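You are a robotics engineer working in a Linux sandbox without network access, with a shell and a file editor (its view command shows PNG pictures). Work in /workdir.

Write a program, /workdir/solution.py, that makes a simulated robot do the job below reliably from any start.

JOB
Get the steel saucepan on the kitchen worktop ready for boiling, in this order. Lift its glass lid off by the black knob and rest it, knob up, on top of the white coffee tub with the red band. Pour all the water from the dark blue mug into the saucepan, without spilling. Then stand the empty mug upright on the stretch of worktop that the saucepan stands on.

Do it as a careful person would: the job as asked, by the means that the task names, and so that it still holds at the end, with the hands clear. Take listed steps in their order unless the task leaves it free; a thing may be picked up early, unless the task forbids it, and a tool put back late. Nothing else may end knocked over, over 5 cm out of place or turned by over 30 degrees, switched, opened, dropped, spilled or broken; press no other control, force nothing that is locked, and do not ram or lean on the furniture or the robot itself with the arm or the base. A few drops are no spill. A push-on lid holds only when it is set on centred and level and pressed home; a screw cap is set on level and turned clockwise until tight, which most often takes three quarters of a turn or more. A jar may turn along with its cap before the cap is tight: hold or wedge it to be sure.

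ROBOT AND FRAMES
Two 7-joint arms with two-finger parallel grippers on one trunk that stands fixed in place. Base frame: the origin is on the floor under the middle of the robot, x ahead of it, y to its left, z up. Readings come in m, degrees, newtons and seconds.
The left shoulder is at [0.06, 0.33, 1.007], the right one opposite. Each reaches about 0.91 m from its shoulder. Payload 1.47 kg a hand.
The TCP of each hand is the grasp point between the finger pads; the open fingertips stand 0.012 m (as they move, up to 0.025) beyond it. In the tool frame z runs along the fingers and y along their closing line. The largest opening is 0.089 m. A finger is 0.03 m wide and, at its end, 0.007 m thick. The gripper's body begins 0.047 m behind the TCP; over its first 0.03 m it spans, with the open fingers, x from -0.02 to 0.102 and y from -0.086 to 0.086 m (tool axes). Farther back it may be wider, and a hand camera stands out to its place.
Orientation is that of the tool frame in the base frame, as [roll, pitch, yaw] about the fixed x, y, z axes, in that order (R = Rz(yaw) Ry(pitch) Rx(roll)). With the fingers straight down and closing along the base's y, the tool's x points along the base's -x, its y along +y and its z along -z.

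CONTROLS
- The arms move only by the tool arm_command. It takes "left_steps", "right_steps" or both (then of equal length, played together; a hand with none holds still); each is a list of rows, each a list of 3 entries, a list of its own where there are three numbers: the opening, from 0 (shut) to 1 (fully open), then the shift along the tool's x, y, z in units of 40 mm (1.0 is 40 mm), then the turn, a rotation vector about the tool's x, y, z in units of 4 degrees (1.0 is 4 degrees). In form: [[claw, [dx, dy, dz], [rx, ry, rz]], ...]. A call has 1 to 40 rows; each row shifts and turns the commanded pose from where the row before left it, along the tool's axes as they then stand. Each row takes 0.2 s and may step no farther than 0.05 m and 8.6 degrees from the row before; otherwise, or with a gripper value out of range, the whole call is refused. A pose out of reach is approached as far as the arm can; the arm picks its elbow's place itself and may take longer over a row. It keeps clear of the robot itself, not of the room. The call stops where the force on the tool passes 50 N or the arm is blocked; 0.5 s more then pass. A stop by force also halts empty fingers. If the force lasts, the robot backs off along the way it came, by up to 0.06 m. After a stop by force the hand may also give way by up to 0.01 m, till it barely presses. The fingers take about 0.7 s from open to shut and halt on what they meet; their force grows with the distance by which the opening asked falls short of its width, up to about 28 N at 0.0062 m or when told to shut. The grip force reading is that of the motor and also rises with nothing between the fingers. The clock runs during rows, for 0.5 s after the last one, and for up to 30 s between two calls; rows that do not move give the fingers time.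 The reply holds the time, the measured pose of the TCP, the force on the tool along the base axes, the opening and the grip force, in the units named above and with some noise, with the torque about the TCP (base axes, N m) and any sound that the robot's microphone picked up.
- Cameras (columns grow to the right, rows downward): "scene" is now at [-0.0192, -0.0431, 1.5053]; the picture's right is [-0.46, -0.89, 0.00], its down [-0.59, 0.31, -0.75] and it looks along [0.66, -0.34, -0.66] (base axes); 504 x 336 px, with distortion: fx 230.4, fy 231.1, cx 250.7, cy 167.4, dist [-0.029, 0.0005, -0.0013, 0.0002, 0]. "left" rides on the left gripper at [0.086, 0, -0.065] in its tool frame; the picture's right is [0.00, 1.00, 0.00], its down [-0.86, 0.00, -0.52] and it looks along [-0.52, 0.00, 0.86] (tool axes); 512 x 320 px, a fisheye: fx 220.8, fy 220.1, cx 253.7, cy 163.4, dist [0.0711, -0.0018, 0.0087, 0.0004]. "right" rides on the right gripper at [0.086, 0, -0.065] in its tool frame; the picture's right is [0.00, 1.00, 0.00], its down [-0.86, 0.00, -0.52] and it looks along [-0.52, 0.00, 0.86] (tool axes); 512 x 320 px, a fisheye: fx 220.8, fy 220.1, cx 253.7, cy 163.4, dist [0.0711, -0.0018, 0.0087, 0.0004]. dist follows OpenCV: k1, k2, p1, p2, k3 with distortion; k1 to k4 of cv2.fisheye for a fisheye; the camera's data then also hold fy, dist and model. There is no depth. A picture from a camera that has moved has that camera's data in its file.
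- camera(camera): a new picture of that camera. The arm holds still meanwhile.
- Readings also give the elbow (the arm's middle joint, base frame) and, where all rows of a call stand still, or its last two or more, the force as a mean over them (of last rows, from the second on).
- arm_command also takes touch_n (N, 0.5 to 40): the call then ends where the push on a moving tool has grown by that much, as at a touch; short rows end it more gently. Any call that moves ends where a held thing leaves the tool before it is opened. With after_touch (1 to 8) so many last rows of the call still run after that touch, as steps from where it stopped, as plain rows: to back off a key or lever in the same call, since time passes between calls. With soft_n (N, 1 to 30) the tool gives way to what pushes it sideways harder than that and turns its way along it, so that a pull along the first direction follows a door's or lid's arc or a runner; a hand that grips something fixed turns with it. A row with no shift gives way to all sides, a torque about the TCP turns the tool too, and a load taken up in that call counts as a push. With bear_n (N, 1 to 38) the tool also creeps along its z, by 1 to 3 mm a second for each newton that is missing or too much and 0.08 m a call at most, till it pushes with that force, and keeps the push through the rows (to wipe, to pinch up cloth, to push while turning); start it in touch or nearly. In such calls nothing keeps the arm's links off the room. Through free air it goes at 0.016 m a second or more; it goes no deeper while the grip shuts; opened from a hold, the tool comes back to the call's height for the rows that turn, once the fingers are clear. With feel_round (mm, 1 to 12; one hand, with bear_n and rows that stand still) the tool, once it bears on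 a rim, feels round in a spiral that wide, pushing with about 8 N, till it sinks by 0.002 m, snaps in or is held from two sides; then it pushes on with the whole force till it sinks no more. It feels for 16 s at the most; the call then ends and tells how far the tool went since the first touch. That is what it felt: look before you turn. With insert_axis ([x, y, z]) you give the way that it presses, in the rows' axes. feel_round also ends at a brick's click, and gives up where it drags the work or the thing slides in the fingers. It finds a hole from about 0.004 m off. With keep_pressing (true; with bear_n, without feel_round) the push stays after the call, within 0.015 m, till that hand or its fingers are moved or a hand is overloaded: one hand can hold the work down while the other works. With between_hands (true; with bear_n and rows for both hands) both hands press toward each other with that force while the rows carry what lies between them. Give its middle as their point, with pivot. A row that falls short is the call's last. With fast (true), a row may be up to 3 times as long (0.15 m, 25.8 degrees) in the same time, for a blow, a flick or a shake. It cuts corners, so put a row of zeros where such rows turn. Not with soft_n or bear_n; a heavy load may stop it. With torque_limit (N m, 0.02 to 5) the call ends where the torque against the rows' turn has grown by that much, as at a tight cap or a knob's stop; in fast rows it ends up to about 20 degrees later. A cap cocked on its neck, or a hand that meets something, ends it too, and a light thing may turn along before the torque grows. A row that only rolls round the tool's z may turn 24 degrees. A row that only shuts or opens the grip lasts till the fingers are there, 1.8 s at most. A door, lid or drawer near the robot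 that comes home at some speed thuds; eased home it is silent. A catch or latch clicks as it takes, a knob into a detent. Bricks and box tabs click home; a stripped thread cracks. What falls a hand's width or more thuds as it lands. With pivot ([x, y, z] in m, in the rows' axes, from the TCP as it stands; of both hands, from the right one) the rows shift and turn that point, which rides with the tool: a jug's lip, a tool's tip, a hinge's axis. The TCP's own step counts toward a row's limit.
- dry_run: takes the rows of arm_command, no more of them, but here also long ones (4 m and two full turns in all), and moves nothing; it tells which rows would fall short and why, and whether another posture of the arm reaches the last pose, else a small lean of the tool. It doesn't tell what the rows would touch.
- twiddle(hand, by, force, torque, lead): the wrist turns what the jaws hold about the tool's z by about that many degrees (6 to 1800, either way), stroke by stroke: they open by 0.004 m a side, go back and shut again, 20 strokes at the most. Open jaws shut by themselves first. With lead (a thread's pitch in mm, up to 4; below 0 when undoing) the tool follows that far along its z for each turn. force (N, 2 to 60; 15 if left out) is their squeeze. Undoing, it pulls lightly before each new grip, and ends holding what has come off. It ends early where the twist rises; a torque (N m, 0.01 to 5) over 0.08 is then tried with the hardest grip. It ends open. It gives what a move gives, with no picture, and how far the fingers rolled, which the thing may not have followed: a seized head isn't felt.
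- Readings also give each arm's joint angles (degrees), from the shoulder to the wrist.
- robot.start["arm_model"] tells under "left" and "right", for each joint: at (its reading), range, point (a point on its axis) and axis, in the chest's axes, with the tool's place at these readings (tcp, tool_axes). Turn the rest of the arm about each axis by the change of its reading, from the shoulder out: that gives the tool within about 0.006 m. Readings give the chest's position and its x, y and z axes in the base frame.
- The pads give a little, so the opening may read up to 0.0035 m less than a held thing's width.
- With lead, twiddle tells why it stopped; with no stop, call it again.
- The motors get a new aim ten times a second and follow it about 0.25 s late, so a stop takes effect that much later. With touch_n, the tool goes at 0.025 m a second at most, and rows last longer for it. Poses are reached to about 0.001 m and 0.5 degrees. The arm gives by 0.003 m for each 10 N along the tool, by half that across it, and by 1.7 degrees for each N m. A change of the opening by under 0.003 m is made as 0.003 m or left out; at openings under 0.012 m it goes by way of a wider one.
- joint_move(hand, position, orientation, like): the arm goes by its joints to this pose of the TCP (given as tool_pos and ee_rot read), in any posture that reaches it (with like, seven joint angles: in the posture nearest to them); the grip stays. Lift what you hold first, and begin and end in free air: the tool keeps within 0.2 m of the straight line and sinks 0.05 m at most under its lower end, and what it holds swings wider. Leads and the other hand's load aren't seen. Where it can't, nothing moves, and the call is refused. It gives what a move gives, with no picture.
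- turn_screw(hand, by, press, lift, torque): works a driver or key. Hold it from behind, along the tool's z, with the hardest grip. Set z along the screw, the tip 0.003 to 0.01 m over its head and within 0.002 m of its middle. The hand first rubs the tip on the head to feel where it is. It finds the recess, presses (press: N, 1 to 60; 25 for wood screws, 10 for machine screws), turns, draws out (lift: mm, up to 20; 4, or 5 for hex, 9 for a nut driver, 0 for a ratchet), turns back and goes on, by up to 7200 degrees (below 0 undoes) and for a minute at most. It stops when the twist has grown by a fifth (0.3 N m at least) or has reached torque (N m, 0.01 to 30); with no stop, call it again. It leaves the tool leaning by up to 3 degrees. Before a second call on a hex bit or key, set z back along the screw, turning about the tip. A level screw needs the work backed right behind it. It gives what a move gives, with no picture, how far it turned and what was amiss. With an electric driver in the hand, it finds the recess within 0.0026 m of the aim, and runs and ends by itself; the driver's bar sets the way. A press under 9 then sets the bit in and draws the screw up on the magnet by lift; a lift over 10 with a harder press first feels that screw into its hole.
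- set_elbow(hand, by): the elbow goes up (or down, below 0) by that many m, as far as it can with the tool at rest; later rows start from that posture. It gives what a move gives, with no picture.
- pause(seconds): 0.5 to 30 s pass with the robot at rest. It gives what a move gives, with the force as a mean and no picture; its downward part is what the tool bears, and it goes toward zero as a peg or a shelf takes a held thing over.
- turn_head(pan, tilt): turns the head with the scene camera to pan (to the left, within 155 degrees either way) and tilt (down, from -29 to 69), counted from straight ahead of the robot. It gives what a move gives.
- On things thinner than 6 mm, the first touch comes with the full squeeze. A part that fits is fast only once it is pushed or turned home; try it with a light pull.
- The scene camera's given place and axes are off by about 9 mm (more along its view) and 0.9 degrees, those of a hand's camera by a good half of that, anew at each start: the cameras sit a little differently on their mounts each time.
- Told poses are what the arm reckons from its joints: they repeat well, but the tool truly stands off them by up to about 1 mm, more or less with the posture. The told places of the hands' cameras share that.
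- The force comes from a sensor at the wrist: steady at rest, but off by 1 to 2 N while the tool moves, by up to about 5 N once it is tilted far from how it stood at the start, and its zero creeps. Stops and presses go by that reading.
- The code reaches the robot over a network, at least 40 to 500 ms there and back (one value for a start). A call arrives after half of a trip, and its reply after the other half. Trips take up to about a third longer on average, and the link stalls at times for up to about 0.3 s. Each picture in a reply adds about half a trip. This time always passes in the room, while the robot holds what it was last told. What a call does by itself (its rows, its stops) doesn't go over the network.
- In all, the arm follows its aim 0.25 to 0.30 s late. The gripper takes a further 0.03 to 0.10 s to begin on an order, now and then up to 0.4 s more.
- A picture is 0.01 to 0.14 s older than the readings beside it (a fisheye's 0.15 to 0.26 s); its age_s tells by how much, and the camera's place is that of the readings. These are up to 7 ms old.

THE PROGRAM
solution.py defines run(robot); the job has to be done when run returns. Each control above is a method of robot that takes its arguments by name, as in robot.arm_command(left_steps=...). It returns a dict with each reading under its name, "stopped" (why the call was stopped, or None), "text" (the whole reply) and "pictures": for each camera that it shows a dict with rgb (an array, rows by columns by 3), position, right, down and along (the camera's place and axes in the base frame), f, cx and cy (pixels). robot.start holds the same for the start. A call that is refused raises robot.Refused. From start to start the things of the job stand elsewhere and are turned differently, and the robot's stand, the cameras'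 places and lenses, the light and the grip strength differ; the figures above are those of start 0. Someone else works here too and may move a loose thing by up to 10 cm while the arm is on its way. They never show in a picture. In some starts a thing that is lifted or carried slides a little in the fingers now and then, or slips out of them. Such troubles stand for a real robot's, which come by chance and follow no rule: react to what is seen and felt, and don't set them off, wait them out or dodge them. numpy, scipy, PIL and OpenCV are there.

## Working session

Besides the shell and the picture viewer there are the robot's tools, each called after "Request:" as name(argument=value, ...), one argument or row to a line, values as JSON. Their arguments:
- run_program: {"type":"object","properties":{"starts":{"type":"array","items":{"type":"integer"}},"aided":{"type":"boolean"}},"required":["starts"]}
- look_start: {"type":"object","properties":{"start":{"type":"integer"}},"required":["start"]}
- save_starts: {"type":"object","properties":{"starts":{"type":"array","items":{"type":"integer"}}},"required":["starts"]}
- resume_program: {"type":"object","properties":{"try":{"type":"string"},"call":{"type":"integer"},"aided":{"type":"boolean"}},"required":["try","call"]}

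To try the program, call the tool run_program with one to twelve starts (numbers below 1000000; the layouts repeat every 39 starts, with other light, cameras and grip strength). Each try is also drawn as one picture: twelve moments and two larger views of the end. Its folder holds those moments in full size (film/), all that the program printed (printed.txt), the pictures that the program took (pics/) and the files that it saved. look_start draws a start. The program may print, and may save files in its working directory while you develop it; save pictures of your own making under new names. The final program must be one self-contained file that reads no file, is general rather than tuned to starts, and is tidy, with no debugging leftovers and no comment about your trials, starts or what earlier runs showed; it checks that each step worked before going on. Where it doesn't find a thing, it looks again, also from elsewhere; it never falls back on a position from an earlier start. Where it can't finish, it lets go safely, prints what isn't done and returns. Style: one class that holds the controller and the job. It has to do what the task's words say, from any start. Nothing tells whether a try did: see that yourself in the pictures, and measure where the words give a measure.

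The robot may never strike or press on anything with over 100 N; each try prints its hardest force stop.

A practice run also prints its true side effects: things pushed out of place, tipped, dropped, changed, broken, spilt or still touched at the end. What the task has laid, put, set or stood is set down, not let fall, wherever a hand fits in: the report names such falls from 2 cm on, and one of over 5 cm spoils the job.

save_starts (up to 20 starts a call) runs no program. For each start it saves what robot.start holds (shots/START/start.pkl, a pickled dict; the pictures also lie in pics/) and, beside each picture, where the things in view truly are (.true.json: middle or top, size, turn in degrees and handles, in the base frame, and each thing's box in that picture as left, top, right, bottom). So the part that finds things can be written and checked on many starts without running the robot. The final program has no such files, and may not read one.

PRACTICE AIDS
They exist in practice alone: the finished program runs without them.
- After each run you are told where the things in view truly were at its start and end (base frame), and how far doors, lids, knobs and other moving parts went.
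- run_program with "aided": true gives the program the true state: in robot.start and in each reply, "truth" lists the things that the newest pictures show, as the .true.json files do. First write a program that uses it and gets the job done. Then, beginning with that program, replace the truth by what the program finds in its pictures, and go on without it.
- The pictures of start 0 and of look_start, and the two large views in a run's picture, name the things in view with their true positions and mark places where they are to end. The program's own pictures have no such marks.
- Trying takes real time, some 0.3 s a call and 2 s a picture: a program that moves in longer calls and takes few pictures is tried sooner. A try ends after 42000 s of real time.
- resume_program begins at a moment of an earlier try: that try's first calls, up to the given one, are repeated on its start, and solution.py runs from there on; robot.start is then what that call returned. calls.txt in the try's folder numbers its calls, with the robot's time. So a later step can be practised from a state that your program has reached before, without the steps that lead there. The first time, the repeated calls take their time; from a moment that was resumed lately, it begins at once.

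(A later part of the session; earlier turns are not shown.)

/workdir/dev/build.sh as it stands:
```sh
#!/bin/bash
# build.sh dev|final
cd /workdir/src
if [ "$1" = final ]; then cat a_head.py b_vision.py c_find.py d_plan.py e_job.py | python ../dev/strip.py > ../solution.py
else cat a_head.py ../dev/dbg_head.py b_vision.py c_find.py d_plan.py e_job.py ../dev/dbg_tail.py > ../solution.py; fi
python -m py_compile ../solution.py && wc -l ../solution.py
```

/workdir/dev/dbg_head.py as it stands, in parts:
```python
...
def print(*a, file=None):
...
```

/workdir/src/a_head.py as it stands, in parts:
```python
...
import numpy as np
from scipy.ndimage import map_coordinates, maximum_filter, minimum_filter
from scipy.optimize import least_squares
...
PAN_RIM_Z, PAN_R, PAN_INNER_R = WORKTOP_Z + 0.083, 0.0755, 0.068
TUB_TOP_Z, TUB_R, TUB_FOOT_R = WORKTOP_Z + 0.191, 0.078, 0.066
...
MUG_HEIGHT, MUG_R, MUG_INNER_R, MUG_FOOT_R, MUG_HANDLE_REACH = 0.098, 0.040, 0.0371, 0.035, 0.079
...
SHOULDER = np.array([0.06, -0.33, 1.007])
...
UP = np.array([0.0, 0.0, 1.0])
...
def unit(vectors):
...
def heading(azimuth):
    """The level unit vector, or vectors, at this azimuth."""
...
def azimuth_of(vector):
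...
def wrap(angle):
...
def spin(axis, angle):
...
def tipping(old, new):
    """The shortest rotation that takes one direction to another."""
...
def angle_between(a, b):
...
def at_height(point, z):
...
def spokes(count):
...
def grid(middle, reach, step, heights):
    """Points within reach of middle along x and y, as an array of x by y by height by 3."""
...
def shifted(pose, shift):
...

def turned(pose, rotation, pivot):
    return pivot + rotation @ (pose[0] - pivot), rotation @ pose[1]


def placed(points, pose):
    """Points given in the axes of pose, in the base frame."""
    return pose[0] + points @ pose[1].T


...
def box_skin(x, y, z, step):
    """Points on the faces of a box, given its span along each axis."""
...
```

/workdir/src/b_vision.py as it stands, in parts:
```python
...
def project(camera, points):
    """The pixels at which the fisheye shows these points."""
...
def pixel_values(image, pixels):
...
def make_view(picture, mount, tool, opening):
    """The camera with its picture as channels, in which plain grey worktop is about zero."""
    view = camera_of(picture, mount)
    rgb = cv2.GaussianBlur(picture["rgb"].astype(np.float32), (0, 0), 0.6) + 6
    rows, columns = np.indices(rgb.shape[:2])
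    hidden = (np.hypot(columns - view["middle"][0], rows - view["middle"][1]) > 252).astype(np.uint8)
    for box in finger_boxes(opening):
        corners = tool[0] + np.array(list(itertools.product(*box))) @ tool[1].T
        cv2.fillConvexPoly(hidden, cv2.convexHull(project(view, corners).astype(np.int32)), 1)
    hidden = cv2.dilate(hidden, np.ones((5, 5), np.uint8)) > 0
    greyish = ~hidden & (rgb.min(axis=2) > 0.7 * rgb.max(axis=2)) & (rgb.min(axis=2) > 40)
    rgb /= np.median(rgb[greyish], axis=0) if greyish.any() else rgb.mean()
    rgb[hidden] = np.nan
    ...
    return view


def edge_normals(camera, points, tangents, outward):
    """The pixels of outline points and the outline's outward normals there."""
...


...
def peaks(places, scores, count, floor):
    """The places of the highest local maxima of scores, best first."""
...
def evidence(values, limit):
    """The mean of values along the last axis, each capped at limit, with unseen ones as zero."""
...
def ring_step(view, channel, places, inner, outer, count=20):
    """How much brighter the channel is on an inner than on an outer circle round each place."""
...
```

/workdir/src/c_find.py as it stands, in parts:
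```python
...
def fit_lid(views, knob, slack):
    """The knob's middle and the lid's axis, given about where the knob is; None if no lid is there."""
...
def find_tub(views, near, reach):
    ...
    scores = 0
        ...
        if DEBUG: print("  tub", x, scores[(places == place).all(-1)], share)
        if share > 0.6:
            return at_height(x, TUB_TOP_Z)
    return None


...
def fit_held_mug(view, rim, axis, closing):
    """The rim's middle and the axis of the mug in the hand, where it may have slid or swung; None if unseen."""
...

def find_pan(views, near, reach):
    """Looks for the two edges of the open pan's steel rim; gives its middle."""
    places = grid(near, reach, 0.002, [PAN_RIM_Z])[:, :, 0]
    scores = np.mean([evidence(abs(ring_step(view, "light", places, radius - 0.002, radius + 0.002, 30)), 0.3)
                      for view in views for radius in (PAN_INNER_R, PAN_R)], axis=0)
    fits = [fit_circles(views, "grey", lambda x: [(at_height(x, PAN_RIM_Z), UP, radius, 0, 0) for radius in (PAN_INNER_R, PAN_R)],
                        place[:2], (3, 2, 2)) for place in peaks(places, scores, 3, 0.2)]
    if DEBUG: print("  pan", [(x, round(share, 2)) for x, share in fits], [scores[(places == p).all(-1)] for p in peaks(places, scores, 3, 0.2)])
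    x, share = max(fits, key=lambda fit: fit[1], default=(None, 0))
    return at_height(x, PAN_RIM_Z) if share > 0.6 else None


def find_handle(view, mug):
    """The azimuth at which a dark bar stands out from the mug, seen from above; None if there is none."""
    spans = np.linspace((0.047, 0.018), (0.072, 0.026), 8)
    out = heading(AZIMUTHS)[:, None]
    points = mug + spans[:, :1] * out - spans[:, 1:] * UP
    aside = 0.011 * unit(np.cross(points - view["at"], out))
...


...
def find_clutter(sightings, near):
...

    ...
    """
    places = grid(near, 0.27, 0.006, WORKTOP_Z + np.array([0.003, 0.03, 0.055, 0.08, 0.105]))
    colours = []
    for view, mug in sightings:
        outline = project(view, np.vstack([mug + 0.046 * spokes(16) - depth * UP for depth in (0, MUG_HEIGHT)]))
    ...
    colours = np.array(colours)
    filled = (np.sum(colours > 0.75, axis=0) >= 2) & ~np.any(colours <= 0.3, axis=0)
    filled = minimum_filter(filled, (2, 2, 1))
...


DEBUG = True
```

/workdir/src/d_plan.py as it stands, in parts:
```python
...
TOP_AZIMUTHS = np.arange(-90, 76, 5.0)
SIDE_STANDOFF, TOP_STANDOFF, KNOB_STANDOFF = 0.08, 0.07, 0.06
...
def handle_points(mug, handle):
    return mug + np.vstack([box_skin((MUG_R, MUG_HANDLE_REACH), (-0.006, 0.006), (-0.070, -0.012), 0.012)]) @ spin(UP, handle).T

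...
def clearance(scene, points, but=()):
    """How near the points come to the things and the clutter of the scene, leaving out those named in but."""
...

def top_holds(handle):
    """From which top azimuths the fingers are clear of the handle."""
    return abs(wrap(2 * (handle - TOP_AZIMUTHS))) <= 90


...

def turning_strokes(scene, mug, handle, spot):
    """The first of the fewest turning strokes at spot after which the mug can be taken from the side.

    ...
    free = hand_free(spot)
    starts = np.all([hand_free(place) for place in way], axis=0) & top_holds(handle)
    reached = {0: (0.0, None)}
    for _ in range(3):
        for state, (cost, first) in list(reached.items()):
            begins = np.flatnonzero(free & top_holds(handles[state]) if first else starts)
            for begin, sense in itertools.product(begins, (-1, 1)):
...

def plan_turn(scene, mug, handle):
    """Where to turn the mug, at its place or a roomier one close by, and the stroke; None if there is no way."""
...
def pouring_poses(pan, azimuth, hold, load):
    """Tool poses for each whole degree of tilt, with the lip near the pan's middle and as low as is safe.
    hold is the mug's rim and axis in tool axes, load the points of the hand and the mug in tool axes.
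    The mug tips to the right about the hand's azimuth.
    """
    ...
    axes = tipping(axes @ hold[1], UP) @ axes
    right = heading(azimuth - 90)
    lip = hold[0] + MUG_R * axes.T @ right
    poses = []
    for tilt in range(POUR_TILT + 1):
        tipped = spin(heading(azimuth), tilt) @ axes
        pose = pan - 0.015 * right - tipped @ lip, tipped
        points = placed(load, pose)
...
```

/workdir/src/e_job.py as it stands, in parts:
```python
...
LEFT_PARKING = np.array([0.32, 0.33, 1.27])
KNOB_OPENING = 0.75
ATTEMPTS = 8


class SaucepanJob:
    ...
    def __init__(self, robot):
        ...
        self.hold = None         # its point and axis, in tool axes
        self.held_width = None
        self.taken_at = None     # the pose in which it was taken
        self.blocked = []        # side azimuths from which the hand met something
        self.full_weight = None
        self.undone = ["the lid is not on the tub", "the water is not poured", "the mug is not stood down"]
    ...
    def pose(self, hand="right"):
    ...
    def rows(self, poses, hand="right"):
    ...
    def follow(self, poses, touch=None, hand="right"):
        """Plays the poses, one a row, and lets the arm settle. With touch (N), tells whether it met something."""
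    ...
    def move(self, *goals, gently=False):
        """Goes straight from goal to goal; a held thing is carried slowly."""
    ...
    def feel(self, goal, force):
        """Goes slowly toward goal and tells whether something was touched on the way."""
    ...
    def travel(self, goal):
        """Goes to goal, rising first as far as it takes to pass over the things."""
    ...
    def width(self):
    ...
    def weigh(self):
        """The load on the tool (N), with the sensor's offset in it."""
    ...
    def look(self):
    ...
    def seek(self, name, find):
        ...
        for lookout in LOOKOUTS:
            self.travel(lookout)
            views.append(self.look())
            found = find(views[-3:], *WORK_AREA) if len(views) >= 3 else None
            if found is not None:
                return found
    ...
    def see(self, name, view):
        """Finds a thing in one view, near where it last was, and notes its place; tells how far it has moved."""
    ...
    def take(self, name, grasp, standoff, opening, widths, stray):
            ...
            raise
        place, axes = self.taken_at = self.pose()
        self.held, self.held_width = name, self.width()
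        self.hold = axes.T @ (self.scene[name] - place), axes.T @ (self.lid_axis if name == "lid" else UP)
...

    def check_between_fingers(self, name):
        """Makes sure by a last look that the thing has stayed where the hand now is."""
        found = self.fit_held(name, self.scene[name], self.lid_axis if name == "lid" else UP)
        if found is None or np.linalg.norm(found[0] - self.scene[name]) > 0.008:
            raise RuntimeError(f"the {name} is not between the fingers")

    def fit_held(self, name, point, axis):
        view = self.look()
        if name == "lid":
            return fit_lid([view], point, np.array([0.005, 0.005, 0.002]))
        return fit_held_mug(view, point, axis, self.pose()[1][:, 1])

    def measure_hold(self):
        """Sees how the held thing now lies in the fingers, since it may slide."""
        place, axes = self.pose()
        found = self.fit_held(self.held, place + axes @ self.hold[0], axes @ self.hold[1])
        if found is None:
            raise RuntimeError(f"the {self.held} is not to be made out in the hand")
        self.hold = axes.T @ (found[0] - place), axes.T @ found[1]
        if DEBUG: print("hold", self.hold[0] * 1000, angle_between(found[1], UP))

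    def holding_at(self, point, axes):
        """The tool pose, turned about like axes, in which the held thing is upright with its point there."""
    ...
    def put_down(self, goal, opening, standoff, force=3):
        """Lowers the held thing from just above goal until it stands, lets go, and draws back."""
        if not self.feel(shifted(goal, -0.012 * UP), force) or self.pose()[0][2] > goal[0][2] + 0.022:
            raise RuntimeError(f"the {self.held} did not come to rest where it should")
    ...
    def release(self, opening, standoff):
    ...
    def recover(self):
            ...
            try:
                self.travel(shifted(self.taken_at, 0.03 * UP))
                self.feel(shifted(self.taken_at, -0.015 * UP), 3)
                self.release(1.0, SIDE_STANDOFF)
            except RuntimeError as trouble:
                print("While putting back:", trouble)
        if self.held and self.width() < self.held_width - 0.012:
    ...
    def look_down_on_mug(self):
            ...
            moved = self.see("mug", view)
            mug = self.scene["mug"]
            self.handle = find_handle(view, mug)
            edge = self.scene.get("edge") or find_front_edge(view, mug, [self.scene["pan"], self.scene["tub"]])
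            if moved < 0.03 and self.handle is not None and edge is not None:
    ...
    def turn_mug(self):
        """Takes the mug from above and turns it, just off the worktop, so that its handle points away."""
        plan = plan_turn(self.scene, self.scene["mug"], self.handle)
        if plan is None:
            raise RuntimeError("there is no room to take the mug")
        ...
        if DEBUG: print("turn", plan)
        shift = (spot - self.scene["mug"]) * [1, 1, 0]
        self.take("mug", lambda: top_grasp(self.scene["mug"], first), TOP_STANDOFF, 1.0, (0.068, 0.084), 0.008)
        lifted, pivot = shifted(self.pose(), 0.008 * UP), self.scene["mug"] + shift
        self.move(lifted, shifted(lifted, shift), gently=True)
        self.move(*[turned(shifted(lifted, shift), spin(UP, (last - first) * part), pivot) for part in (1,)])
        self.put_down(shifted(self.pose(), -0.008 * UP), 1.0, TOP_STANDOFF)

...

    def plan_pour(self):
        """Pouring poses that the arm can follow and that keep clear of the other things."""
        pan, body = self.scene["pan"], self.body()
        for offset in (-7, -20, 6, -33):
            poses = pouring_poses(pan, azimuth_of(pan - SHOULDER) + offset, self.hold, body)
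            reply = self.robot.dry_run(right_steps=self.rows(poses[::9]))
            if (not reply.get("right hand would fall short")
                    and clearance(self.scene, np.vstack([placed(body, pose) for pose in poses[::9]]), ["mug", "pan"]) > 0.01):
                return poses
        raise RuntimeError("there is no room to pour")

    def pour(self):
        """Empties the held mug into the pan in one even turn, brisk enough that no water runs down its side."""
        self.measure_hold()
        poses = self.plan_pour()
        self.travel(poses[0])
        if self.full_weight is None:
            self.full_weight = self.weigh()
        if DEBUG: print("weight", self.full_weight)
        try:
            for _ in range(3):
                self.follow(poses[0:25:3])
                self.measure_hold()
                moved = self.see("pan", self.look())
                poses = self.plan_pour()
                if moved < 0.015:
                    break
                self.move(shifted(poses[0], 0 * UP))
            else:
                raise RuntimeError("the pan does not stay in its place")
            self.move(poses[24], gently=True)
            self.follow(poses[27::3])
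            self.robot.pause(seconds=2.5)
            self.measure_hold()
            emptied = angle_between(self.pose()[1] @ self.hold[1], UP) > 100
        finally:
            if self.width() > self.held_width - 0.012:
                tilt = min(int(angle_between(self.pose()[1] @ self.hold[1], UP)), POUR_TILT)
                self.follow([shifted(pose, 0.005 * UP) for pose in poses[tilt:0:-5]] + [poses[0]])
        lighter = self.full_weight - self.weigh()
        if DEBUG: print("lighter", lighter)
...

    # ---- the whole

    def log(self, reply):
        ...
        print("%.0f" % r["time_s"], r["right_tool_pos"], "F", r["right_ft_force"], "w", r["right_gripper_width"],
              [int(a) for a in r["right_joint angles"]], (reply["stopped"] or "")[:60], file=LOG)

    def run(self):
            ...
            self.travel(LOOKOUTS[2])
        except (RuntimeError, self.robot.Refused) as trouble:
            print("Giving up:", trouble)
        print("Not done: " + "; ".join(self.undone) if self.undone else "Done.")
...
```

View /workdir/dev/v.png

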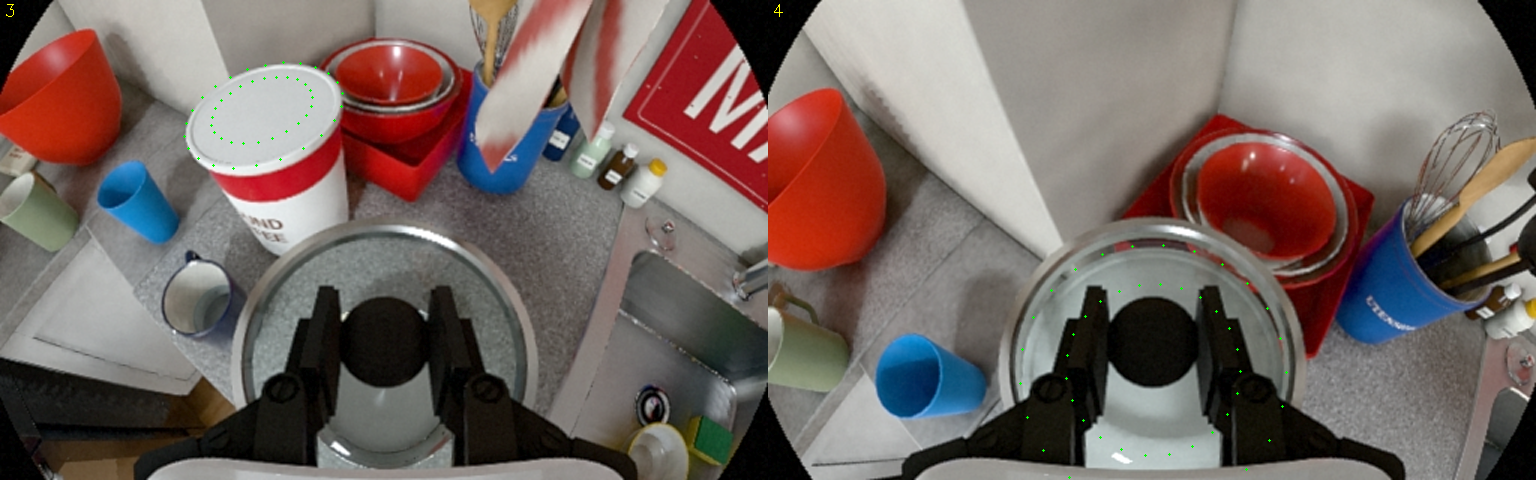

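```bash
cd /workdir; python - <<'E'
import re
def sub(f,a,b,n=1):
    s=open('src/'+f).read(); assert s.count(a)>=1,(f,a); open('src/'+f,'w').write(s.replace(a,b) if n==0 else s.replace(a,b,n))
sub('a_head.py','from scipy.ndimage import map_coordinates, maximum_filter, minimum_filter','from scipy.ndimage import map_coordinates, maximum_filter, minimum_filter, uniform_filter1d')
sub('b_vision.py','''    hidden = (np.hypot(columns - view["middle"][0], rows - view["middle"][1]) > 252).astype(np.uint8)
''','''    columns, rows = columns - view["middle"][0], rows - view["middle"][1]
    hidden = ((np.hypot(columns, rows) > 252) | (rows > 142)).astype(np.uint8)
''')
sub('b_vision.py','''def edge_normals(''','''def behind_mug(view, channel, rim, axis):
    """A channel of the view with the mug blanked out."""
    outline = np.vstack([0.045 * spokes(16) + z * UP for z in (0.003, -MUG_HEIGHT)])
    pixels = project(view, placed(outline, (rim, tipping(UP, axis))))
    return cv2.fillConvexPoly(view[channel].copy(), cv2.convexHull(pixels.astype(np.int32)), np.nan)


def edge_normals(''')
s=open('src/c_find.py').read()
a=s.index('def find_pan'); b=s.index('def find_handle')
s=s[:a]+'''def find_pan(views, near, reach):
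    """Looks for the two edges of the open pan's steel rim; gives its middle.

    Steps are averaged along the arc before they count, which cancels the worktop's speckle.
    """
    places = grid(near, reach, 0.002, [PAN_RIM_Z])[:, :, 0]
    scores = 0
    for view, radius in itertools.product(views, (PAN_INNER_R, PAN_R)):
        steps = ring_step(view, "light", places, radius - 0.002, radius + 0.002, 72)
        in_sight = np.maximum(np.mean(~np.isnan(steps), axis=-1), 0.4)
        steps = uniform_filter1d(np.nan_to_num(np.clip(steps, -0.3, 0.3)), 7, mode="wrap")
        scores = scores + evidence(abs(steps), 0.15) / in_sight / (2 * len(views))
    if DEBUG: print("  pan", [(p[:2], round(float(scores[(places == p).all(-1)][0]), 2)) for p in peaks(places, scores, 3, 0.2)])
    return next(iter(peaks(places, scores, 1, 0.66)), None)


'''+s[b:]
a=s.index('    colours = []\n'); b=s.index('    filled = (np.sum')
s=s[:a]+'''    colours = np.array([pixel_values(behind_mug(view, "colour", mug, UP), project(view, places))
                        for view, mug in sightings])
'''+s[b:]
s=s.replace('''share)
        if share > 0.6:
            return at_height(x, TUB_TOP_Z)''','''share)
        if share > 0.45:
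            return at_height(x, TUB_TOP_Z)''')
open('src/c_find.py','w').write(s)

sub('d_plan.py','return mug + np.vstack([box_skin((MUG_R, MUG_HANDLE_REACH), (-0.006, 0.006), (-0.070, -0.012), 0.012)]) @ spin(UP, handle).T',
 'return placed(box_skin((MUG_R, MUG_HANDLE_REACH), (-0.006, 0.006), (-0.070, -0.012), 0.012), (mug, spin(UP, handle)))')
sub('d_plan.py','''def top_holds(handle):
    """From which top azimuths the fingers are clear of the handle."""
    return abs(wrap(2 * (handle - TOP_AZIMUTHS))) <= 90
''','''def top_holds(handle, leeway):
    """From which top azimuths the handle points within leeway of ahead or back, clear of the fingers."""
    return abs(wrap(2 * (handle - TOP_AZIMUTHS))) <= 2 * leeway
''')
sub('d_plan.py','def turning_strokes(scene, mug, handle, spot):','def turning_strokes(scene, mug, handle, spot, leeway):')
sub('d_plan.py','& top_holds(handle)\n','& top_holds(handle, leeway)\n')
sub('d_plan.py','top_holds(handles[state])','top_holds(handles[state], leeway)')
sub('d_plan.py','def plan_turn(scene, mug, handle):','def plan_turn(scene, mug, handle, leeway):')
sub('d_plan.py','turning_strokes(scene, mug, handle, spot)\n','turning_strokes(scene, mug, handle, spot, leeway)\n')
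sub('d_plan.py',"The mug tips to the right about the hand's azimuth.","The mug tips to the left about the hand's azimuth, the way in which the wrist has room to roll.")
sub('d_plan.py','''    right = heading(azimuth - 90)
    lip = hold[0] + MUG_R * axes.T @ right''','''    left = heading(azimuth + 90)
    lip = hold[0] + MUG_R * axes.T @ left''')
sub('d_plan.py','spin(heading(azimuth), tilt) @ axes','spin(heading(azimuth), -tilt) @ axes')
sub('d_plan.py','pan - 0.015 * right - tipped','pan - 0.015 * left - tipped')

f='e_job.py'
sub(f,'''        self.held_width = None
        self.taken_at = None     # the pose in which it was taken
        self.blocked = []        # side azimuths from which the hand met something
''','''        self.held_handle = None  # the points of the held mug's handle, in tool axes
        self.held_width = None
        self.taken_at = None     # where its point was, and the tool's axes, when it was taken
''')
sub(f,'''            self.travel(lookout)
            views.append(self.look())''','''            self.travel(lookout)
            if self.readings["right_elbow"][1] < SHOULDER[1] - 0.1:
                self.readings.update(self.robot.set_elbow(hand="right", by=0.15))
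            views.append(self.look())''')
sub(f,'''        place, axes = self.taken_at = self.pose()
''','''        place, axes = self.pose()
        self.taken_at = self.scene[name], axes
''')
sub(f,'''        if not self.feel(shifted(goal, -0.012 * UP), force) or self.pose()[0][2] > goal[0][2] + 0.022:''',
'''        if not self.feel(shifted(goal, -0.012 * UP), force):''')
sub(f,'''                self.travel(shifted(self.taken_at, 0.03 * UP))
                self.feel(shifted(self.taken_at, -0.015 * UP), 3)
                self.release(1.0, SIDE_STANDOFF)
''','''                goal = self.holding_at(*self.taken_at)
                self.travel(shifted(goal, 0.04 * UP))
                self.put_down(goal, 1.0, SIDE_STANDOFF)
''')
sub(f,'''            except RuntimeError as trouble:
                print("Trying again:", trouble)''','''            except (RuntimeError, self.robot.Refused) as trouble:
                print("Trying again:", trouble)''')
sub(f,'''        plan = plan_turn(self.scene, self.scene["mug"], self.handle)
''','''        mug = self.scene["mug"]
        plan = plan_turn(self.scene, mug, self.handle, 45) or plan_turn(self.scene, mug, self.handle, 55)
''')
sub(f,'''        shift = (spot - self.scene["mug"]) * [1, 1, 0]
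''','')
sub(f,'''        lifted, pivot = shifted(self.pose(), 0.008 * UP), self.scene["mug"] + shift
        self.move(lifted, shifted(lifted, shift), gently=True)
        self.move(*[turned(shifted(lifted, shift), spin(UP, (last - first) * part), pivot) for part in (1,)])
''','''        lifted = shifted(self.pose(), 0.008 * UP)
        place, axes = shifted(lifted, (spot - mug) * [1, 1, 0])
        self.move(lifted, (place, axes), gently=True)
        self.move((place, spin(UP, last - first) @ axes))
''')
s=open('src/'+f).read()
a=s.index('    def plan_pour'); b=s.index('    # ---- the whole')
s=s[:a]+'''    def plan_pour(self):
        """Pouring poses that the arm can follow and that keep clear of the other things."""
        pan, body = self.scene["pan"], self.body()
        for offset in (-12, 0, -25, 12):
            poses = pouring_poses(pan, azimuth_of(pan - SHOULDER) + offset, self.hold, body)
            swept = np.vstack([placed(body, pose) for pose in poses[::9]])
            if (clearance(self.scene, swept, ["mug", "pan"]) > 0.01
                    and not self.robot.dry_run(right_steps=self.rows(poses[::9])).get("right hand would fall short")):
                return poses
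        raise RuntimeError("there is no room to pour")

    def aim_pour(self):
        """Tips the mug a little, looks past it at whether the pan is still there, and gives the pouring poses."""
        poses = self.plan_pour()
        for _ in range(3):
            away = unit((poses[PEEK_TILT][0] - self.scene["pan"]) * [1, 1, 0])
            self.move(shifted(poses[PEEK_TILT], 0.01 * UP + 0.02 * away - 0.04 * unit(poses[0][1][:, 2] * [1, 1, 0])))
            view = self.measure_hold()
            place, axes = self.pose()
            view["light"] = behind_mug(view, "light", place + axes @ self.hold[0], axes @ self.hold[1])
            moved = self.see("pan", view)
            poses = self.plan_pour()
            if moved < 0.015:
                return poses
        raise RuntimeError("the pan does not stay in its place")

    def pour(self):
        """Empties the held mug into the pan in one even turn, brisk enough that no water runs down its side."""
        self.measure_hold()
        upright = shifted(self.plan_pour()[0], 0.02 * UP)
        self.travel(upright)
        self.full_weight = self.full_weight or self.weigh()
        if DEBUG: print("weight", self.full_weight)
        poses = self.aim_pour()
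        self.move(poses[PEEK_TILT])
        try:
            self.follow(poses[PEEK_TILT + 3::3])
            self.robot.pause(seconds=2)
            self.measure_hold()
            tilt = angle_between(self.pose()[1] @ self.hold[1], UP)
        finally:
            if self.width() > self.held_width - 0.012:
                reached = np.argmax([np.trace(self.pose()[1].T @ axes) for _, axes in poses])
                self.follow([shifted(pose, 0.005 * UP) for pose in poses[reached::-5]])
        self.move(upright)
        lighter = self.full_weight - self.weigh()
        if DEBUG: print("lighter", lighter)
        if tilt < 100 or lighter < 0.15:
            raise RuntimeError("the water has not left the mug")
        self.undone.remove("the water is not poured")

'''+s[b:]
s=s.replace('''KNOB_OPENING = 0.75
''','''KNOB_OPENING = 0.75
PEEK_TILT = 21
''')
a=s.index('    def check_between_fingers'); b=s.index('    def holding_at')
s=s[:a]+'''    def check_between_fingers(self, name):
        """Makes sure by a last look that the thing has stayed where the hand now is."""
        found = self.fit_held(name, self.look(), self.scene[name], self.lid_axis if name == "lid" else UP)
        if found is None or np.linalg.norm(found[0] - self.scene[name]) > 0.008:
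            raise RuntimeError(f"the {name} is not between the fingers")

    def fit_held(self, name, view, point, axis):
        if name == "lid":
            return fit_lid([view], point, np.array([0.005, 0.005, 0.002]))
        return fit_held_mug(view, point, axis, self.pose()[1][:, 1])

    def measure_hold(self):
        """Sees how the held thing now lies in the fingers, since it may slide; gives the view."""
        view, (place, axes) = self.look(), self.pose()
        found = self.fit_held(self.held, view, place + axes @ self.hold[0], axes @ self.hold[1])
        if found is None:
            raise RuntimeError(f"the {self.held} is not to be made out in the hand")
        self.hold = axes.T @ (found[0] - place), axes.T @ found[1]
        if DEBUG: print("hold", self.hold[0] * 1000, angle_between(found[1], UP))
        return view

'''+s[b:]
s=s.replace('''[int(a) for a in r["right_joint angles"]], (reply''','''[int(a) for a in r["right_joint angles"]], "E", np.round(r["right_elbow"], 2), (reply''')
open('src/'+f,'w').write(s)
s=open('src/a_head.py').read()
a=s.index('def turned'); b=s.index('def placed'); open('src/a_head.py','w').write(s[:a]+s[b:])
E
dev/build.sh dev
```

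```text
1156 ../solution.py
```

Request:
run_program(
  starts=[16],
)

```text
start 16: the program ran to its end; ended at 179 s after 96 calls; force stops 0; side effects: none; picture: runs/013_start16/film.png
truly, at the start (base frame, m): saucepan lid middle [0.509, -0.311, 1.008], turned -135.0 degrees; coffee tub middle [0.753, -0.237, 1.004], turned -135.0 degrees; mug middle [0.629, -0.134, 0.959], turned 21.0 degrees; saucepan middle [0.459, -0.361, 0.951], turned -135.0 degrees; left kitchen worktop top [0.715, -0.371, 0.91], turned -135.0 degrees; striped dish towel middle [0.593, -0.397, 1.379], its own corners [[0.585, -0.381, 1.164], [0.586, -0.437, 1.18], [0.524, -0.379, 1.581], [0.644, -0.375, 1.492]], 14% lying open; lid middle [0.753, -0.237, 1.096], turned -135.0 degrees; plastic cup middle [0.778, -0.014, 0.965], turned -135.0 degrees
truly, at the end (base frame, m): saucepan lid middle [0.756, -0.236, 1.126], turned -134.0 degrees; coffee tub middle [0.753, -0.237, 1.004], turned -136.0 degrees; mug middle [0.611, -0.174, 0.959], turned -12.0 degrees; saucepan middle [0.459, -0.36, 0.951], turned -135.0 degrees; left kitchen worktop top [0.715, -0.371, 0.91], turned -135.0 degrees; striped dish towel middle [0.593, -0.397, 1.379], its own corners [[0.585, -0.381, 1.164], [0.586, -0.437, 1.18], [0.524, -0.379, 1.581], [0.644, -0.375, 1.492]], 14% lying open; lid middle [0.753, -0.237, 1.096], turned -136.0 degrees
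Trying again: the lid slipped out of the fingers
Trying again: the lid slipped out of the fingers
Done.
```

```bash
cd /workdir; cut -c1-200 runs/013_start16/log.txt | tail -n +10; cat runs/013_start16/printed.txt | tail -5
```

```text
20 [0.4494, -0.3005, 1.0687] F [-1.2, 1.9, 0.3] w 0.0668 [-10, -53, 19, 168, -6, 7, 25] E [-0.14 -0.28  1.22] 
LOOK 0 take t=20
  knob [ 0.5058 -0.3152  1.0278] [1.]
  lid [ 0.5099 -0.3113  1.027   0.0129 -0.0024] [0.81, 0.81, 0.47]
see lid [ 0.5099 -0.3113  1.027 ]
22 [0.4625, -0.3028, 1.0611] F [-1.1, 1.8, 0.1] w 0.0668 [-13, -49, 20, 167, -7, 3, 25] E [-0.12 -0.27  1.24] 
25 [0.5001, -0.3089, 1.0367] F [-1.3, 1.7, 0.2] w 0.0668 [-24, -36, 28, 164, -8, -8, 27] E [-0.06 -0.25  1.27] 
LOOK 1 check_between_fingers t=25
  lid [ 0.5084 -0.3109  1.03    0.0176 -0.0026] [0.95, 0.93, 0.73]
29 [0.4999, -0.3099, 1.0669] F [-1.2, 1.6, -1.8] w 0.0349 [-18, -39, 22, 161, -8, 0, 25] E [-0.07 -0.26  1.26] 
LOOK 2 measure_hold t=29
  lid [ 0.5086 -0.3111  1.0587  0.0162 -0.0074] [0.85, 0.85, 0.73]
hold [-2.2304 -0.3505 11.7799] 1.020486688671889
32 [0.5006, -0.3095, 1.1703] F [-1.1, 1.9, -0.5] w 0.0 [-12, -43, 15, 148, -6, 17, 19] E [-0.1  -0.28  1.25] stopped in row 9 (right hand): the held thing left the tool;
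Trying again: the lid slipped out of the fingers
33 [0.5006, -0.3095, 1.1706] F [-1.2, 1.9, 0.0] w 0.0 [-12, -43, 15, 147, -6, 17, 19] E [-0.1  -0.28  1.25] 
37 [0.3596, -0.2506, 1.1801] F [-0.9, 1.6, -0.1] w 0.0888 [5, -65, 10, 146, 0, 54, 13] E [-0.19 -0.34  1.18] 
LOOK 3 seek t=37
40 [0.4003, -0.3601, 1.1992] F [-0.7, 2.3, 0.4] w 0.0888 [14, -70, -20, 154, -4, 33, -16] E [-0.19 -0.41  1.15] 
LOOK 4 seek t=40
42 [0.4294, -0.2198, 1.2006] F [-0.8, 2.2, 0.3] w 0.0888 [-1, -59, 18, 154, 0, 20, 18] E [-0.17 -0.31  1.2 ] 
LOOK 5 seek t=42
  knob [ 0.516 -0.306  1.017] [0.9797]
  lid [ 0.5097 -0.3103  1.0276  0.0208 -0.0079] [0.89, 0.9, 0.63]
47 [0.4502, -0.2991, 1.0706] F [-1.0, 1.9, 0.3] w 0.0668 [-11, -53, 20, 167, -1, 9, 22] E [-0.14 -0.27  1.22] 
LOOK 6 take t=47
  knob [ 0.5057 -0.3143  1.0276] [1.]
  lid [ 0.5095 -0.3101  1.0274  0.0097 -0.0029] [0.83, 0.83, 0.48]
see lid [ 0.5095 -0.3101  1.0274]
49 [0.4614, -0.3018, 1.0608] F [-1.2, 1.9, 0.2] w 0.0668 [-13, -49, 22, 167, -2, 3, 22] E [-0.12 -0.26  1.23] 
52 [0.4993, -0.3091, 1.0385] F [-1.0, 1.8, 0.0] w 0.0668 [-23, -37, 29, 164, -3, -7, 23] E [-0.06 -0.25  1.27] 
LOOK 7 check_between_fingers t=52
  lid [ 0.5087 -0.3099  1.0303  0.0173 -0.0022] [0.96, 0.96, 0.72]
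56 [0.4996, -0.3086, 1.0684] F [-0.9, 1.7, -1.8] w 0.0349 [-19, -39, 24, 161, -3, 0, 21] E [-0.08 -0.26  1.26] 
LOOK 8 measure_hold t=56
  lid [ 0.5087 -0.3103  1.059   0.0116 -0.0059] [0.88, 0.83, 0.76]
hold [-3.0603  0.1072 12.8181] 0.7456404307701976
59 [0.4997, -0.3091, 1.152] F [-0.7, 1.6, -0.2] w 0.0 [-14, -43, 17, 150, -3, 14, 17] E [-0.1  -0.27  1.25] stopped in row 8 (right hand): the held thing left the tool;
Trying again: the lid slipped out of the fingers
60 [0.4999, -0.3086, 1.1598] F [-1.0, 1.7, 0.3] w 0.0 [-14, -44, 17, 149, -3, 15, 17] E [-0.1  -0.27  1.25] 
64 [0.3593, -0.2505, 1.1805] F [-0.9, 1.6, -0.1] w 0.0888 [2, -66, 11, 146, 2, 54, 11] E [-0.19 -0.33  1.17] 
LOOK 9 seek t=64
67 [0.4009, -0.3594, 1.1998] F [-0.4, 2.3, 0.1] w 0.0888 [12, -69, -19, 154, -1, 33, -19] E [-0.19 -0.4   1.16] 
LOOK 10 seek t=67
69 [0.4298, -0.2199, 1.1989] F [-0.7, 2.2, 0.4] w 0.0888 [-2, -60, 20, 154, 2, 20, 16] E [-0.17 -0.3   1.2 ] 
LOOK 11 seek t=69
  knob [ 0.516 -0.306  1.017] [0.9874]
  lid [ 0.5098 -0.3098  1.0279  0.0191 -0.0069] [0.91, 0.91, 0.65]
74 [0.4501, -0.2995, 1.0711] F [-0.8, 1.7, 0.2] w 0.0668 [-11, -53, 21, 167, 1, 9, 19] E [-0.14 -0.27  1.22] 
LOOK 12 take t=74
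  knob [ 0.5058 -0.3138  1.0279] [1.]
  lid [ 0.51   -0.3099  1.0271  0.0111 -0.0028] [0.83, 0.82, 0.49]
see lid [ 0.51   -0.3099  1.0271]
76 [0.462, -0.3018, 1.0613] F [-1.1, 2.0, 0.1] w 0.0668 [-14, -49, 24, 167, 1, 3, 20] E [-0.12 -0.26  1.23] 
79 [0.4995, -0.3079, 1.0373] F [-1.2, 1.7, 0.2] w 0.0668 [-24, -37, 31, 164, 0, -6, 21] E [-0.06 -0.25  1.27] 
LOOK 13 check_between_fingers t=79
  lid [ 0.5088 -0.3096  1.0298  0.0181 -0.0024] [0.97, 0.96, 0.72]
84 [0.4996, -0.3083, 1.0672] F [-0.9, 1.9, -1.9] w 0.0349 [-20, -40, 26, 161, 0, 0, 19] E [-0.07 -0.25  1.26] 
LOOK 14 measure_hold t=84
  lid [ 0.5089 -0.3101  1.0587  0.0141 -0.0029] [0.85, 0.84, 0.59]
hold [-2.1514  0.1371 12.5055] 0.8234387820617193
88 [0.5008, -0.308, 1.1781] F [-1.0, 1.9, -1.7] w 0.0349 [-15, -44, 18, 146, 0, 18, 14] E [-0.1  -0.27  1.25] 
LOOK 15 lid_step t=88
  tub [ 0.7537 -0.2368] [1.] 0.9534883720930233
see tub [ 0.7537 -0.2368  1.101 ]
93 [0.7442, -0.2359, 1.1809] F [-1.0, 1.9, -1.7] w 0.0349 [-46, 19, 67, 93, -70, 37, 64] E [ 0.18 -0.38  1.28] 
LOOK 16 measure_hold t=93
  lid [ 0.7536 -0.2377  1.1728  0.0544  0.0391] [0.74, 0.78, 0.52]
hold [-1.9996  0.0719 12.3895] 3.8332815403595384
96 [0.7436, -0.2349, 1.1715] F [-0.9, 1.9, -1.5] w 0.0349 [-47, 18, 65, 97, -75, 30, 72] E [ 0.17 -0.38  1.28] 
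97 [0.7443, -0.2344, 1.1592] F [-1.0, 1.8, -1.7] w 0.0349 [-45, 18, 64, 97, -77, 30, 74] E [ 0.17 -0.38  1.28] stopped in row 5 (right hand): the force on the tool changed
101 [0.6916, -0.2273, 1.1879] F [-0.7, 2.0, 0.1] w 0.0664 [-60, -4, 69, 109, -46, 17, 60] E [ 0.1 -0.3  1.3] 
104 [0.5898, -0.1924, 1.1917] F [-0.9, 1.9, 0.3] w 0.0884 [-39, -31, 49, 127, -26, 17, 55] E [-0.01 -0.22  1.28] 
LOOK 17 lid_on_tub t=104
  tub [ 0.7535 -0.2381] [0.5184] 0.6144578313253012
see tub [ 0.7535 -0.2381  1.101 ]
  knob [ 0.7501 -0.2398  1.1455] [1.]
  lid [ 0.755  -0.2361  1.1459  0.0077  0.0055] [0.81, 0.82, 0.57]
see lid [ 0.755  -0.2361  1.1459]
lid off [0.0014 0.0021 0.0004] [0. 0. 1.]
107 [0.5786, -0.1325, 1.1796] F [-0.8, 0.9, 0.0] w 0.0884 [-31, -8, 56, 99, -18, 59, 46] E [ 0.07 -0.29  1.3 ] 
LOOK 18 look_down_on_mug t=107
  mug [ 0.6126 -0.1408  1.0084] [0.9813] 1.0 -0.5986373 0.10927868
see mug [ 0.6126 -0.1408  1.0084]
  edge -44.0 0.07200000000000001 0.97672665 0.28267986
  pan [(array([ 0.512 , -0.3059]), 0.88), (array([ 0.518 , -0.2559]), 0.55), (array([ 0.564 , -0.3099]), 0.54)]
see pan [ 0.512  -0.3059  0.993 ]
side -15.0 35.0
111 [0.5294, -0.1179, 0.96] F [-0.7, 2.4, 1.0] w 0.0884 [-10, 4, 55, 141, -110, 67, 144] E [ 0.12 -0.3   1.3 ] 
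LOOK 19 take t=111
  mug [ 0.6114 -0.1406  1.0089] [0.9687] 0.9666666666666667 -1.3094912 1.0794716
see mug [ 0.6114 -0.1406  1.0089]
113 [0.5428, -0.1226, 0.9617] F [-0.9, 2.4, 0.8] w 0.0884 [-11, 5, 54, 140, -113, 67, 144] E [ 0.13 -0.3   1.3 ] 
116 [0.6051, -0.1391, 0.9605] F [-0.6, 2.3, 0.9] w 0.0884 [-13, 14, 49, 133, -122, 66, 141] E [ 0.17 -0.31  1.28] 
LOOK 20 check_between_fingers t=116
  held mug [ 0.  0. -0. -0. -0.] 0.84
121 [0.6045, -0.1393, 1.0749] F [-0.7, 2.4, -3.6] w 0.08 [-16, -4, 47, 128, -107, 47, 130] E [ 0.08 -0.3   1.3 ] 
LOOK 21 measure_hold t=121
  held mug [ 0.0003  0.0002 -0.0003  0.0261  0.0021] 0.8775510204081632
hold [48.7735 -0.0697 -2.2809] 1.9425392062580356
128 [0.4952, -0.359, 1.0757] F [-0.7, 2.5, -3.4] w 0.08 [4, -37, -9, 153, -153, 15, 149] E [-0.08 -0.35  1.27] 
weight 3.5
132 [0.4484, -0.3865, 1.0731] F [-0.9, 2.5, -3.7] w 0.08 [-4, -49, -6, 160, -153, 12, 129] E [-0.13 -0.32  1.24] 
LOOK 22 measure_hold t=132
  held mug [-0.0007 -0.0001  0.     -0.0243 -0.0026] 0.8367346938775511
hold [48.9486 -0.1735 -1.5554] 20.9418350623803
  pan [(array([ 0.506 , -0.3139]), 0.9), (array([ 0.584 , -0.3479]), 0.57), (array([ 0.53  , -0.3199]), 0.54)]
see pan [ 0.506  -0.3139  0.993 ]
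135 [0.4869, -0.3814, 1.0627] F [-1.0, 2.4, -3.3] w 0.08 [-1, -38, -5, 157, -155, 20, 133] E [-0.08 -0.33  1.27] 
143 [0.4925, -0.3526, 1.0933] F [-0.5, 2.7, -1.7] w 0.0796 [-34, -47, 40, 158, -148, 29, 63] E [-0.08 -0.19  1.23] 
LOOK 23 measure_hold t=143
  held mug [ 0.0025  0.0004  0.0001  0.0085 -0.0007] 0.9183673469387755
hold [48.6209  0.2752 -4.0337] 116.77209233866431
151 [0.488, -0.3685, 1.0596] F [-0.7, 2.3, -2.2] w 0.0796 [8, -39, -14, 157, -154, 21, 146] E [-0.08 -0.36  1.26] 
153 [0.4963, -0.3591, 1.0753] F [-0.9, 2.3, -2.3] w 0.0796 [9, -38, -14, 153, -152, 17, 145] E [-0.08 -0.37  1.27] 
lighter 1.2000000000000002
163 [0.5886, -0.1676, 1.0148] F [-1.0, 1.5, -2.0] w 0.0788 [-73, -32, 103, 122, -67, 48, 125] E [ 0.06 -0.15  1.25] 
165 [0.589, -0.168, 0.9894] F [-1.0, 1.3, -2.0] w 0.0788 [-76, -35, 106, 123, -67, 47, 129] E [ 0.07 -0.14  1.24] 
LOOK 24 measure_hold t=165
  held mug [-0.0003 -0.0002 -0.001  -0.0093 -0.0066] 0.8571428571428571
hold [47.6689  0.0432 -3.5363] 0.6614921817707369
167 [0.5894, -0.1666, 0.9725] F [-1.0, 1.5, -2.0] w 0.0788 [-78, -38, 108, 123, -66, 46, 131] E [ 0.07 -0.13  1.23] 
168 [0.5891, -0.1667, 0.9605] F [-0.9, 1.8, 0.7] w 0.0788 [-79, -40, 109, 123, -66, 45, 133] E [ 0.07 -0.12  1.22] stopped in row 5 (right hand): the force on the tool changed
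173 [0.5274, -0.1151, 0.9606] F [-0.7, 1.4, 1.1] w 0.0888 [-68, -37, 110, 125, -59, 55, 131] E [ 0.03 -0.13  1.23] 
176 [0.559, -0.161, 1.1796] F [-0.9, 0.7, -0.3] w 0.0888 [-11, -12, 33, 105, -16, 57, 43] E [ 0.04 -0.3   1.3 ] 
LOOK 25 look_down_on_mug t=176
  mug [ 0.5936 -0.1704  1.0085] [0.9549] 1.0 -0.6365055 0.09773123
see mug [ 0.5936 -0.1704  1.0085]
179 [0.4303, -0.22, 1.2011] F [-0.7, 2.2, 0.2] w 0.0888 [3, -58, 14, 153, -12, 21, 27] E [-0.16 -0.33  1.21] 
Done.
Trying again: the lid slipped out of the fingers
Trying again: the lid slipped out of the fingers
Done.
```

View /workdir/runs/013_start16/film.png

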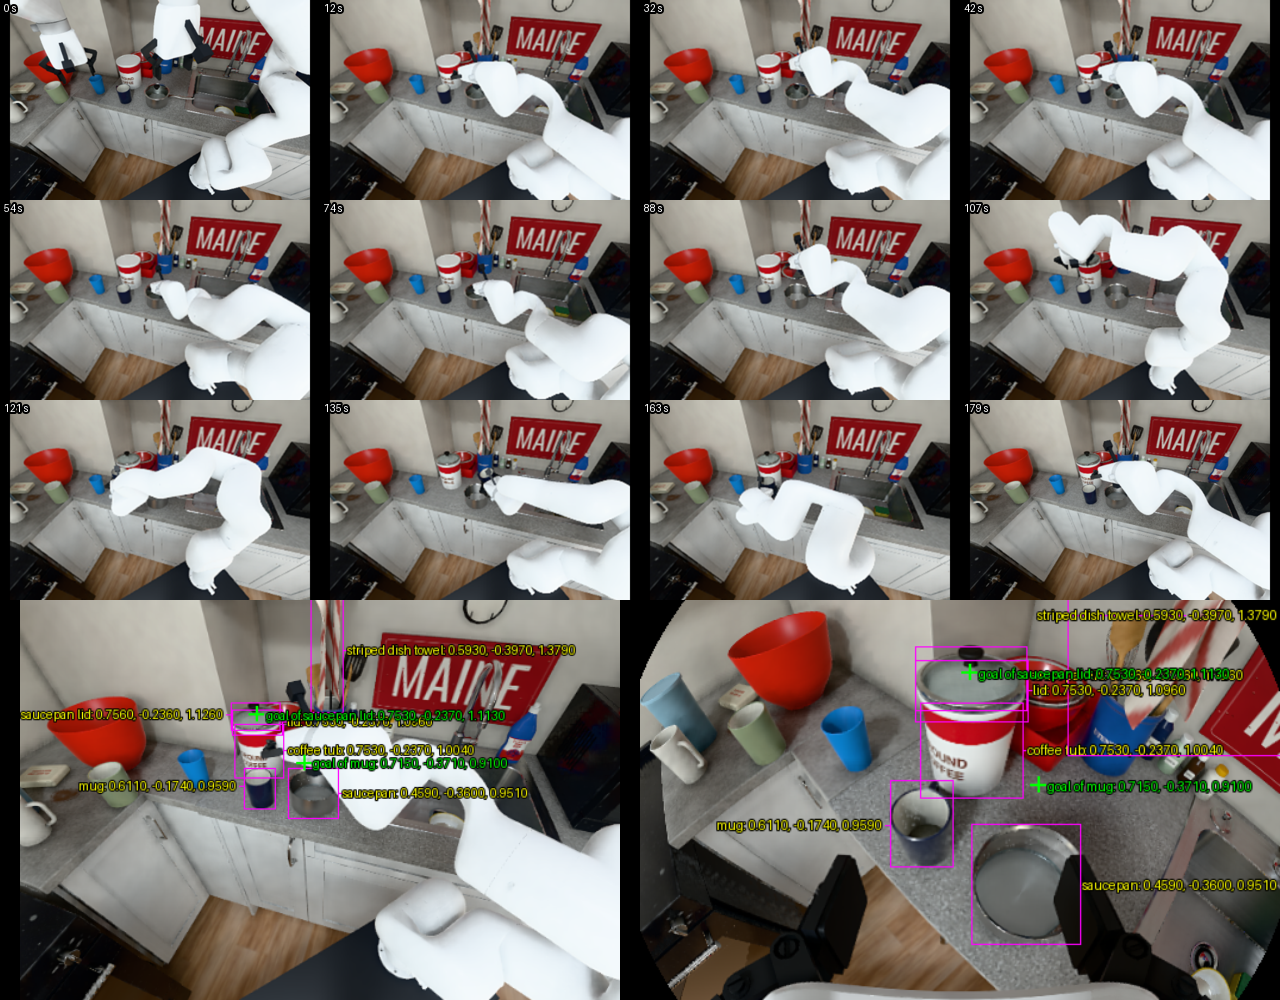

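Request:
run_program(
  starts=[0,2,29,17],
)

```text
start 0: the program ran to its end; ended at 255 s after 135 calls; force stops 0; side effects: none; picture: runs/014_start0/film.png
truly, at the start (base frame, m): saucepan lid middle [0.509, -0.311, 1.008], turned -135.0 degrees; coffee tub middle [0.753, -0.237, 1.004], turned -135.0 degrees; mug middle [0.632, -0.118, 0.959], turned 164.0 degrees; saucepan middle [0.459, -0.361, 0.951], turned -135.0 degrees; left kitchen worktop top [0.715, -0.371, 0.91], turned -135.0 degrees; striped dish towel middle [0.593, -0.397, 1.379], its own corners [[0.585, -0.381, 1.164], [0.586, -0.437, 1.18], [0.524, -0.379, 1.581], [0.644, -0.375, 1.492]], 14% lying open
truly, at the end (base frame, m): saucepan lid middle [0.755, -0.239, 1.126], turned -132.0 degrees; coffee tub middle [0.753, -0.235, 1.004], turned -134.0 degrees; mug middle [0.599, -0.195, 0.959], turned -66.0 degrees; saucepan middle [0.459, -0.361, 0.951], turned -135.0 degrees; left kitchen worktop top [0.715, -0.371, 0.91], turned -135.0 degrees; striped dish towel middle [0.593, -0.397, 1.379], its own corners [[0.585, -0.381, 1.164], [0.586, -0.437, 1.18], [0.524, -0.379, 1.581], [0.644, -0.375, 1.492]], 14% lying open; lid middle [0.753, -0.235, 1.096], turned -134.0 degrees
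Trying again: the lid slipped out of the fingers
Trying again: the mug is not where it was
Trying again: the mug is not where it was
Trying again: the mug slipped out of the fingers
Done.

start 2: the program ran to its end; ended at 183 s after 75 calls; force stops 0; side effects: none; picture: runs/014_start2/film.png
truly, at the start (base frame, m): saucepan lid middle [0.509, -0.382, 1.008], turned -135.0 degrees; coffee tub middle [0.747, -0.275, 1.004], turned 47.0 degrees; mug middle [0.573, -0.224, 0.959], turned 146.0 degrees; saucepan middle [0.459, -0.432, 0.951], turned -135.0 degrees; left kitchen worktop top [0.715, -0.442, 0.91], turned -135.0 degrees
truly, at the end (base frame, m): saucepan lid middle [0.749, -0.276, 1.126], turned -135.0 degrees; coffee tub middle [0.747, -0.275, 1.004], turned 47.0 degrees; mug middle [0.596, -0.264, 0.959], turned -66.0 degrees; saucepan middle [0.459, -0.432, 0.951], turned -135.0 degrees; left kitchen worktop top [0.715, -0.442, 0.91], turned -135.0 degrees; lid middle [0.747, -0.275, 1.096], turned 47.0 degrees; striped dish towel middle [0.593, -0.467, 1.379], its own corners [[0.585, -0.451, 1.164], [0.586, -0.508, 1.18], [0.524, -0.45, 1.581], [0.644, -0.446, 1.492]], 14% lying open; plastic cup middle [0.778, -0.085, 0.965], turned -135.0 degrees
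Done.

start 29: the program ran to its end; ended at 150 s after 74 calls; force stops 0; side effects: none; picture: runs/014_start29/film.png
truly, at the start (base frame, m): saucepan lid middle [0.545, -0.346, 1.008], turned -135.0 degrees; coffee tub middle [0.75, -0.243, 1.004], turned 138.0 degrees; mug middle [0.672, -0.128, 0.959], turned -140.0 degrees; saucepan middle [0.495, -0.396, 0.951], turned -135.0 degrees; left kitchen worktop top [0.75, -0.407, 0.91], turned -135.0 degrees; striped dish towel middle [0.629, -0.432, 1.379], its own corners [[0.62, -0.416, 1.164], [0.622, -0.473, 1.18], [0.559, -0.415, 1.581], [0.679, -0.41, 1.492]], 14% lying open
truly, at the end (base frame, m): saucepan lid middle [0.752, -0.242, 1.126], turned -132.0 degrees; coffee tub middle [0.749, -0.243, 1.004], turned 138.0 degrees; mug middle [0.623, -0.225, 0.959], turned -76.0 degrees; saucepan middle [0.495, -0.396, 0.951], turned -135.0 degrees; left kitchen worktop top [0.75, -0.407, 0.91], turned -135.0 degrees; lid middle [0.749, -0.243, 1.096], turned 138.0 degrees; striped dish towel middle [0.629, -0.432, 1.379], its own corners [[0.62, -0.416, 1.164], [0.622, -0.473, 1.18], [0.559, -0.415, 1.581], [0.679, -0.41, 1.492]], 14% lying open
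Done.

start 17: the program ran to its end; ended at 130 s after 61 calls; force stops 0; side effects: none; picture: runs/014_start17/film.png
truly, at the start (base frame, m): saucepan lid middle [0.651, -0.311, 1.008], turned -135.0 degrees; coffee tub middle [0.894, -0.237, 1.004], turned -135.0 degrees; mug middle [0.802, -0.098, 0.959], turned 22.0 degrees; saucepan middle [0.601, -0.361, 0.951], turned -135.0 degrees; left kitchen worktop top [0.856, -0.372, 0.91], turned -135.0 degrees
truly, at the end (base frame, m): saucepan lid middle [0.898, -0.235, 1.126], turned -135.0 degrees; coffee tub middle [0.895, -0.237, 1.004], turned -135.0 degrees; mug middle [0.764, -0.152, 0.959], turned 6.0 degrees; saucepan middle [0.6, -0.361, 0.951], turned -135.0 degrees; left kitchen worktop top [0.856, -0.372, 0.91], turned -135.0 degrees; striped dish towel middle [0.735, -0.397, 1.379], its own corners [[0.726, -0.381, 1.164], [0.728, -0.437, 1.18], [0.665, -0.379, 1.581], [0.785, -0.375, 1.492]], 14% lying open
Done.
```

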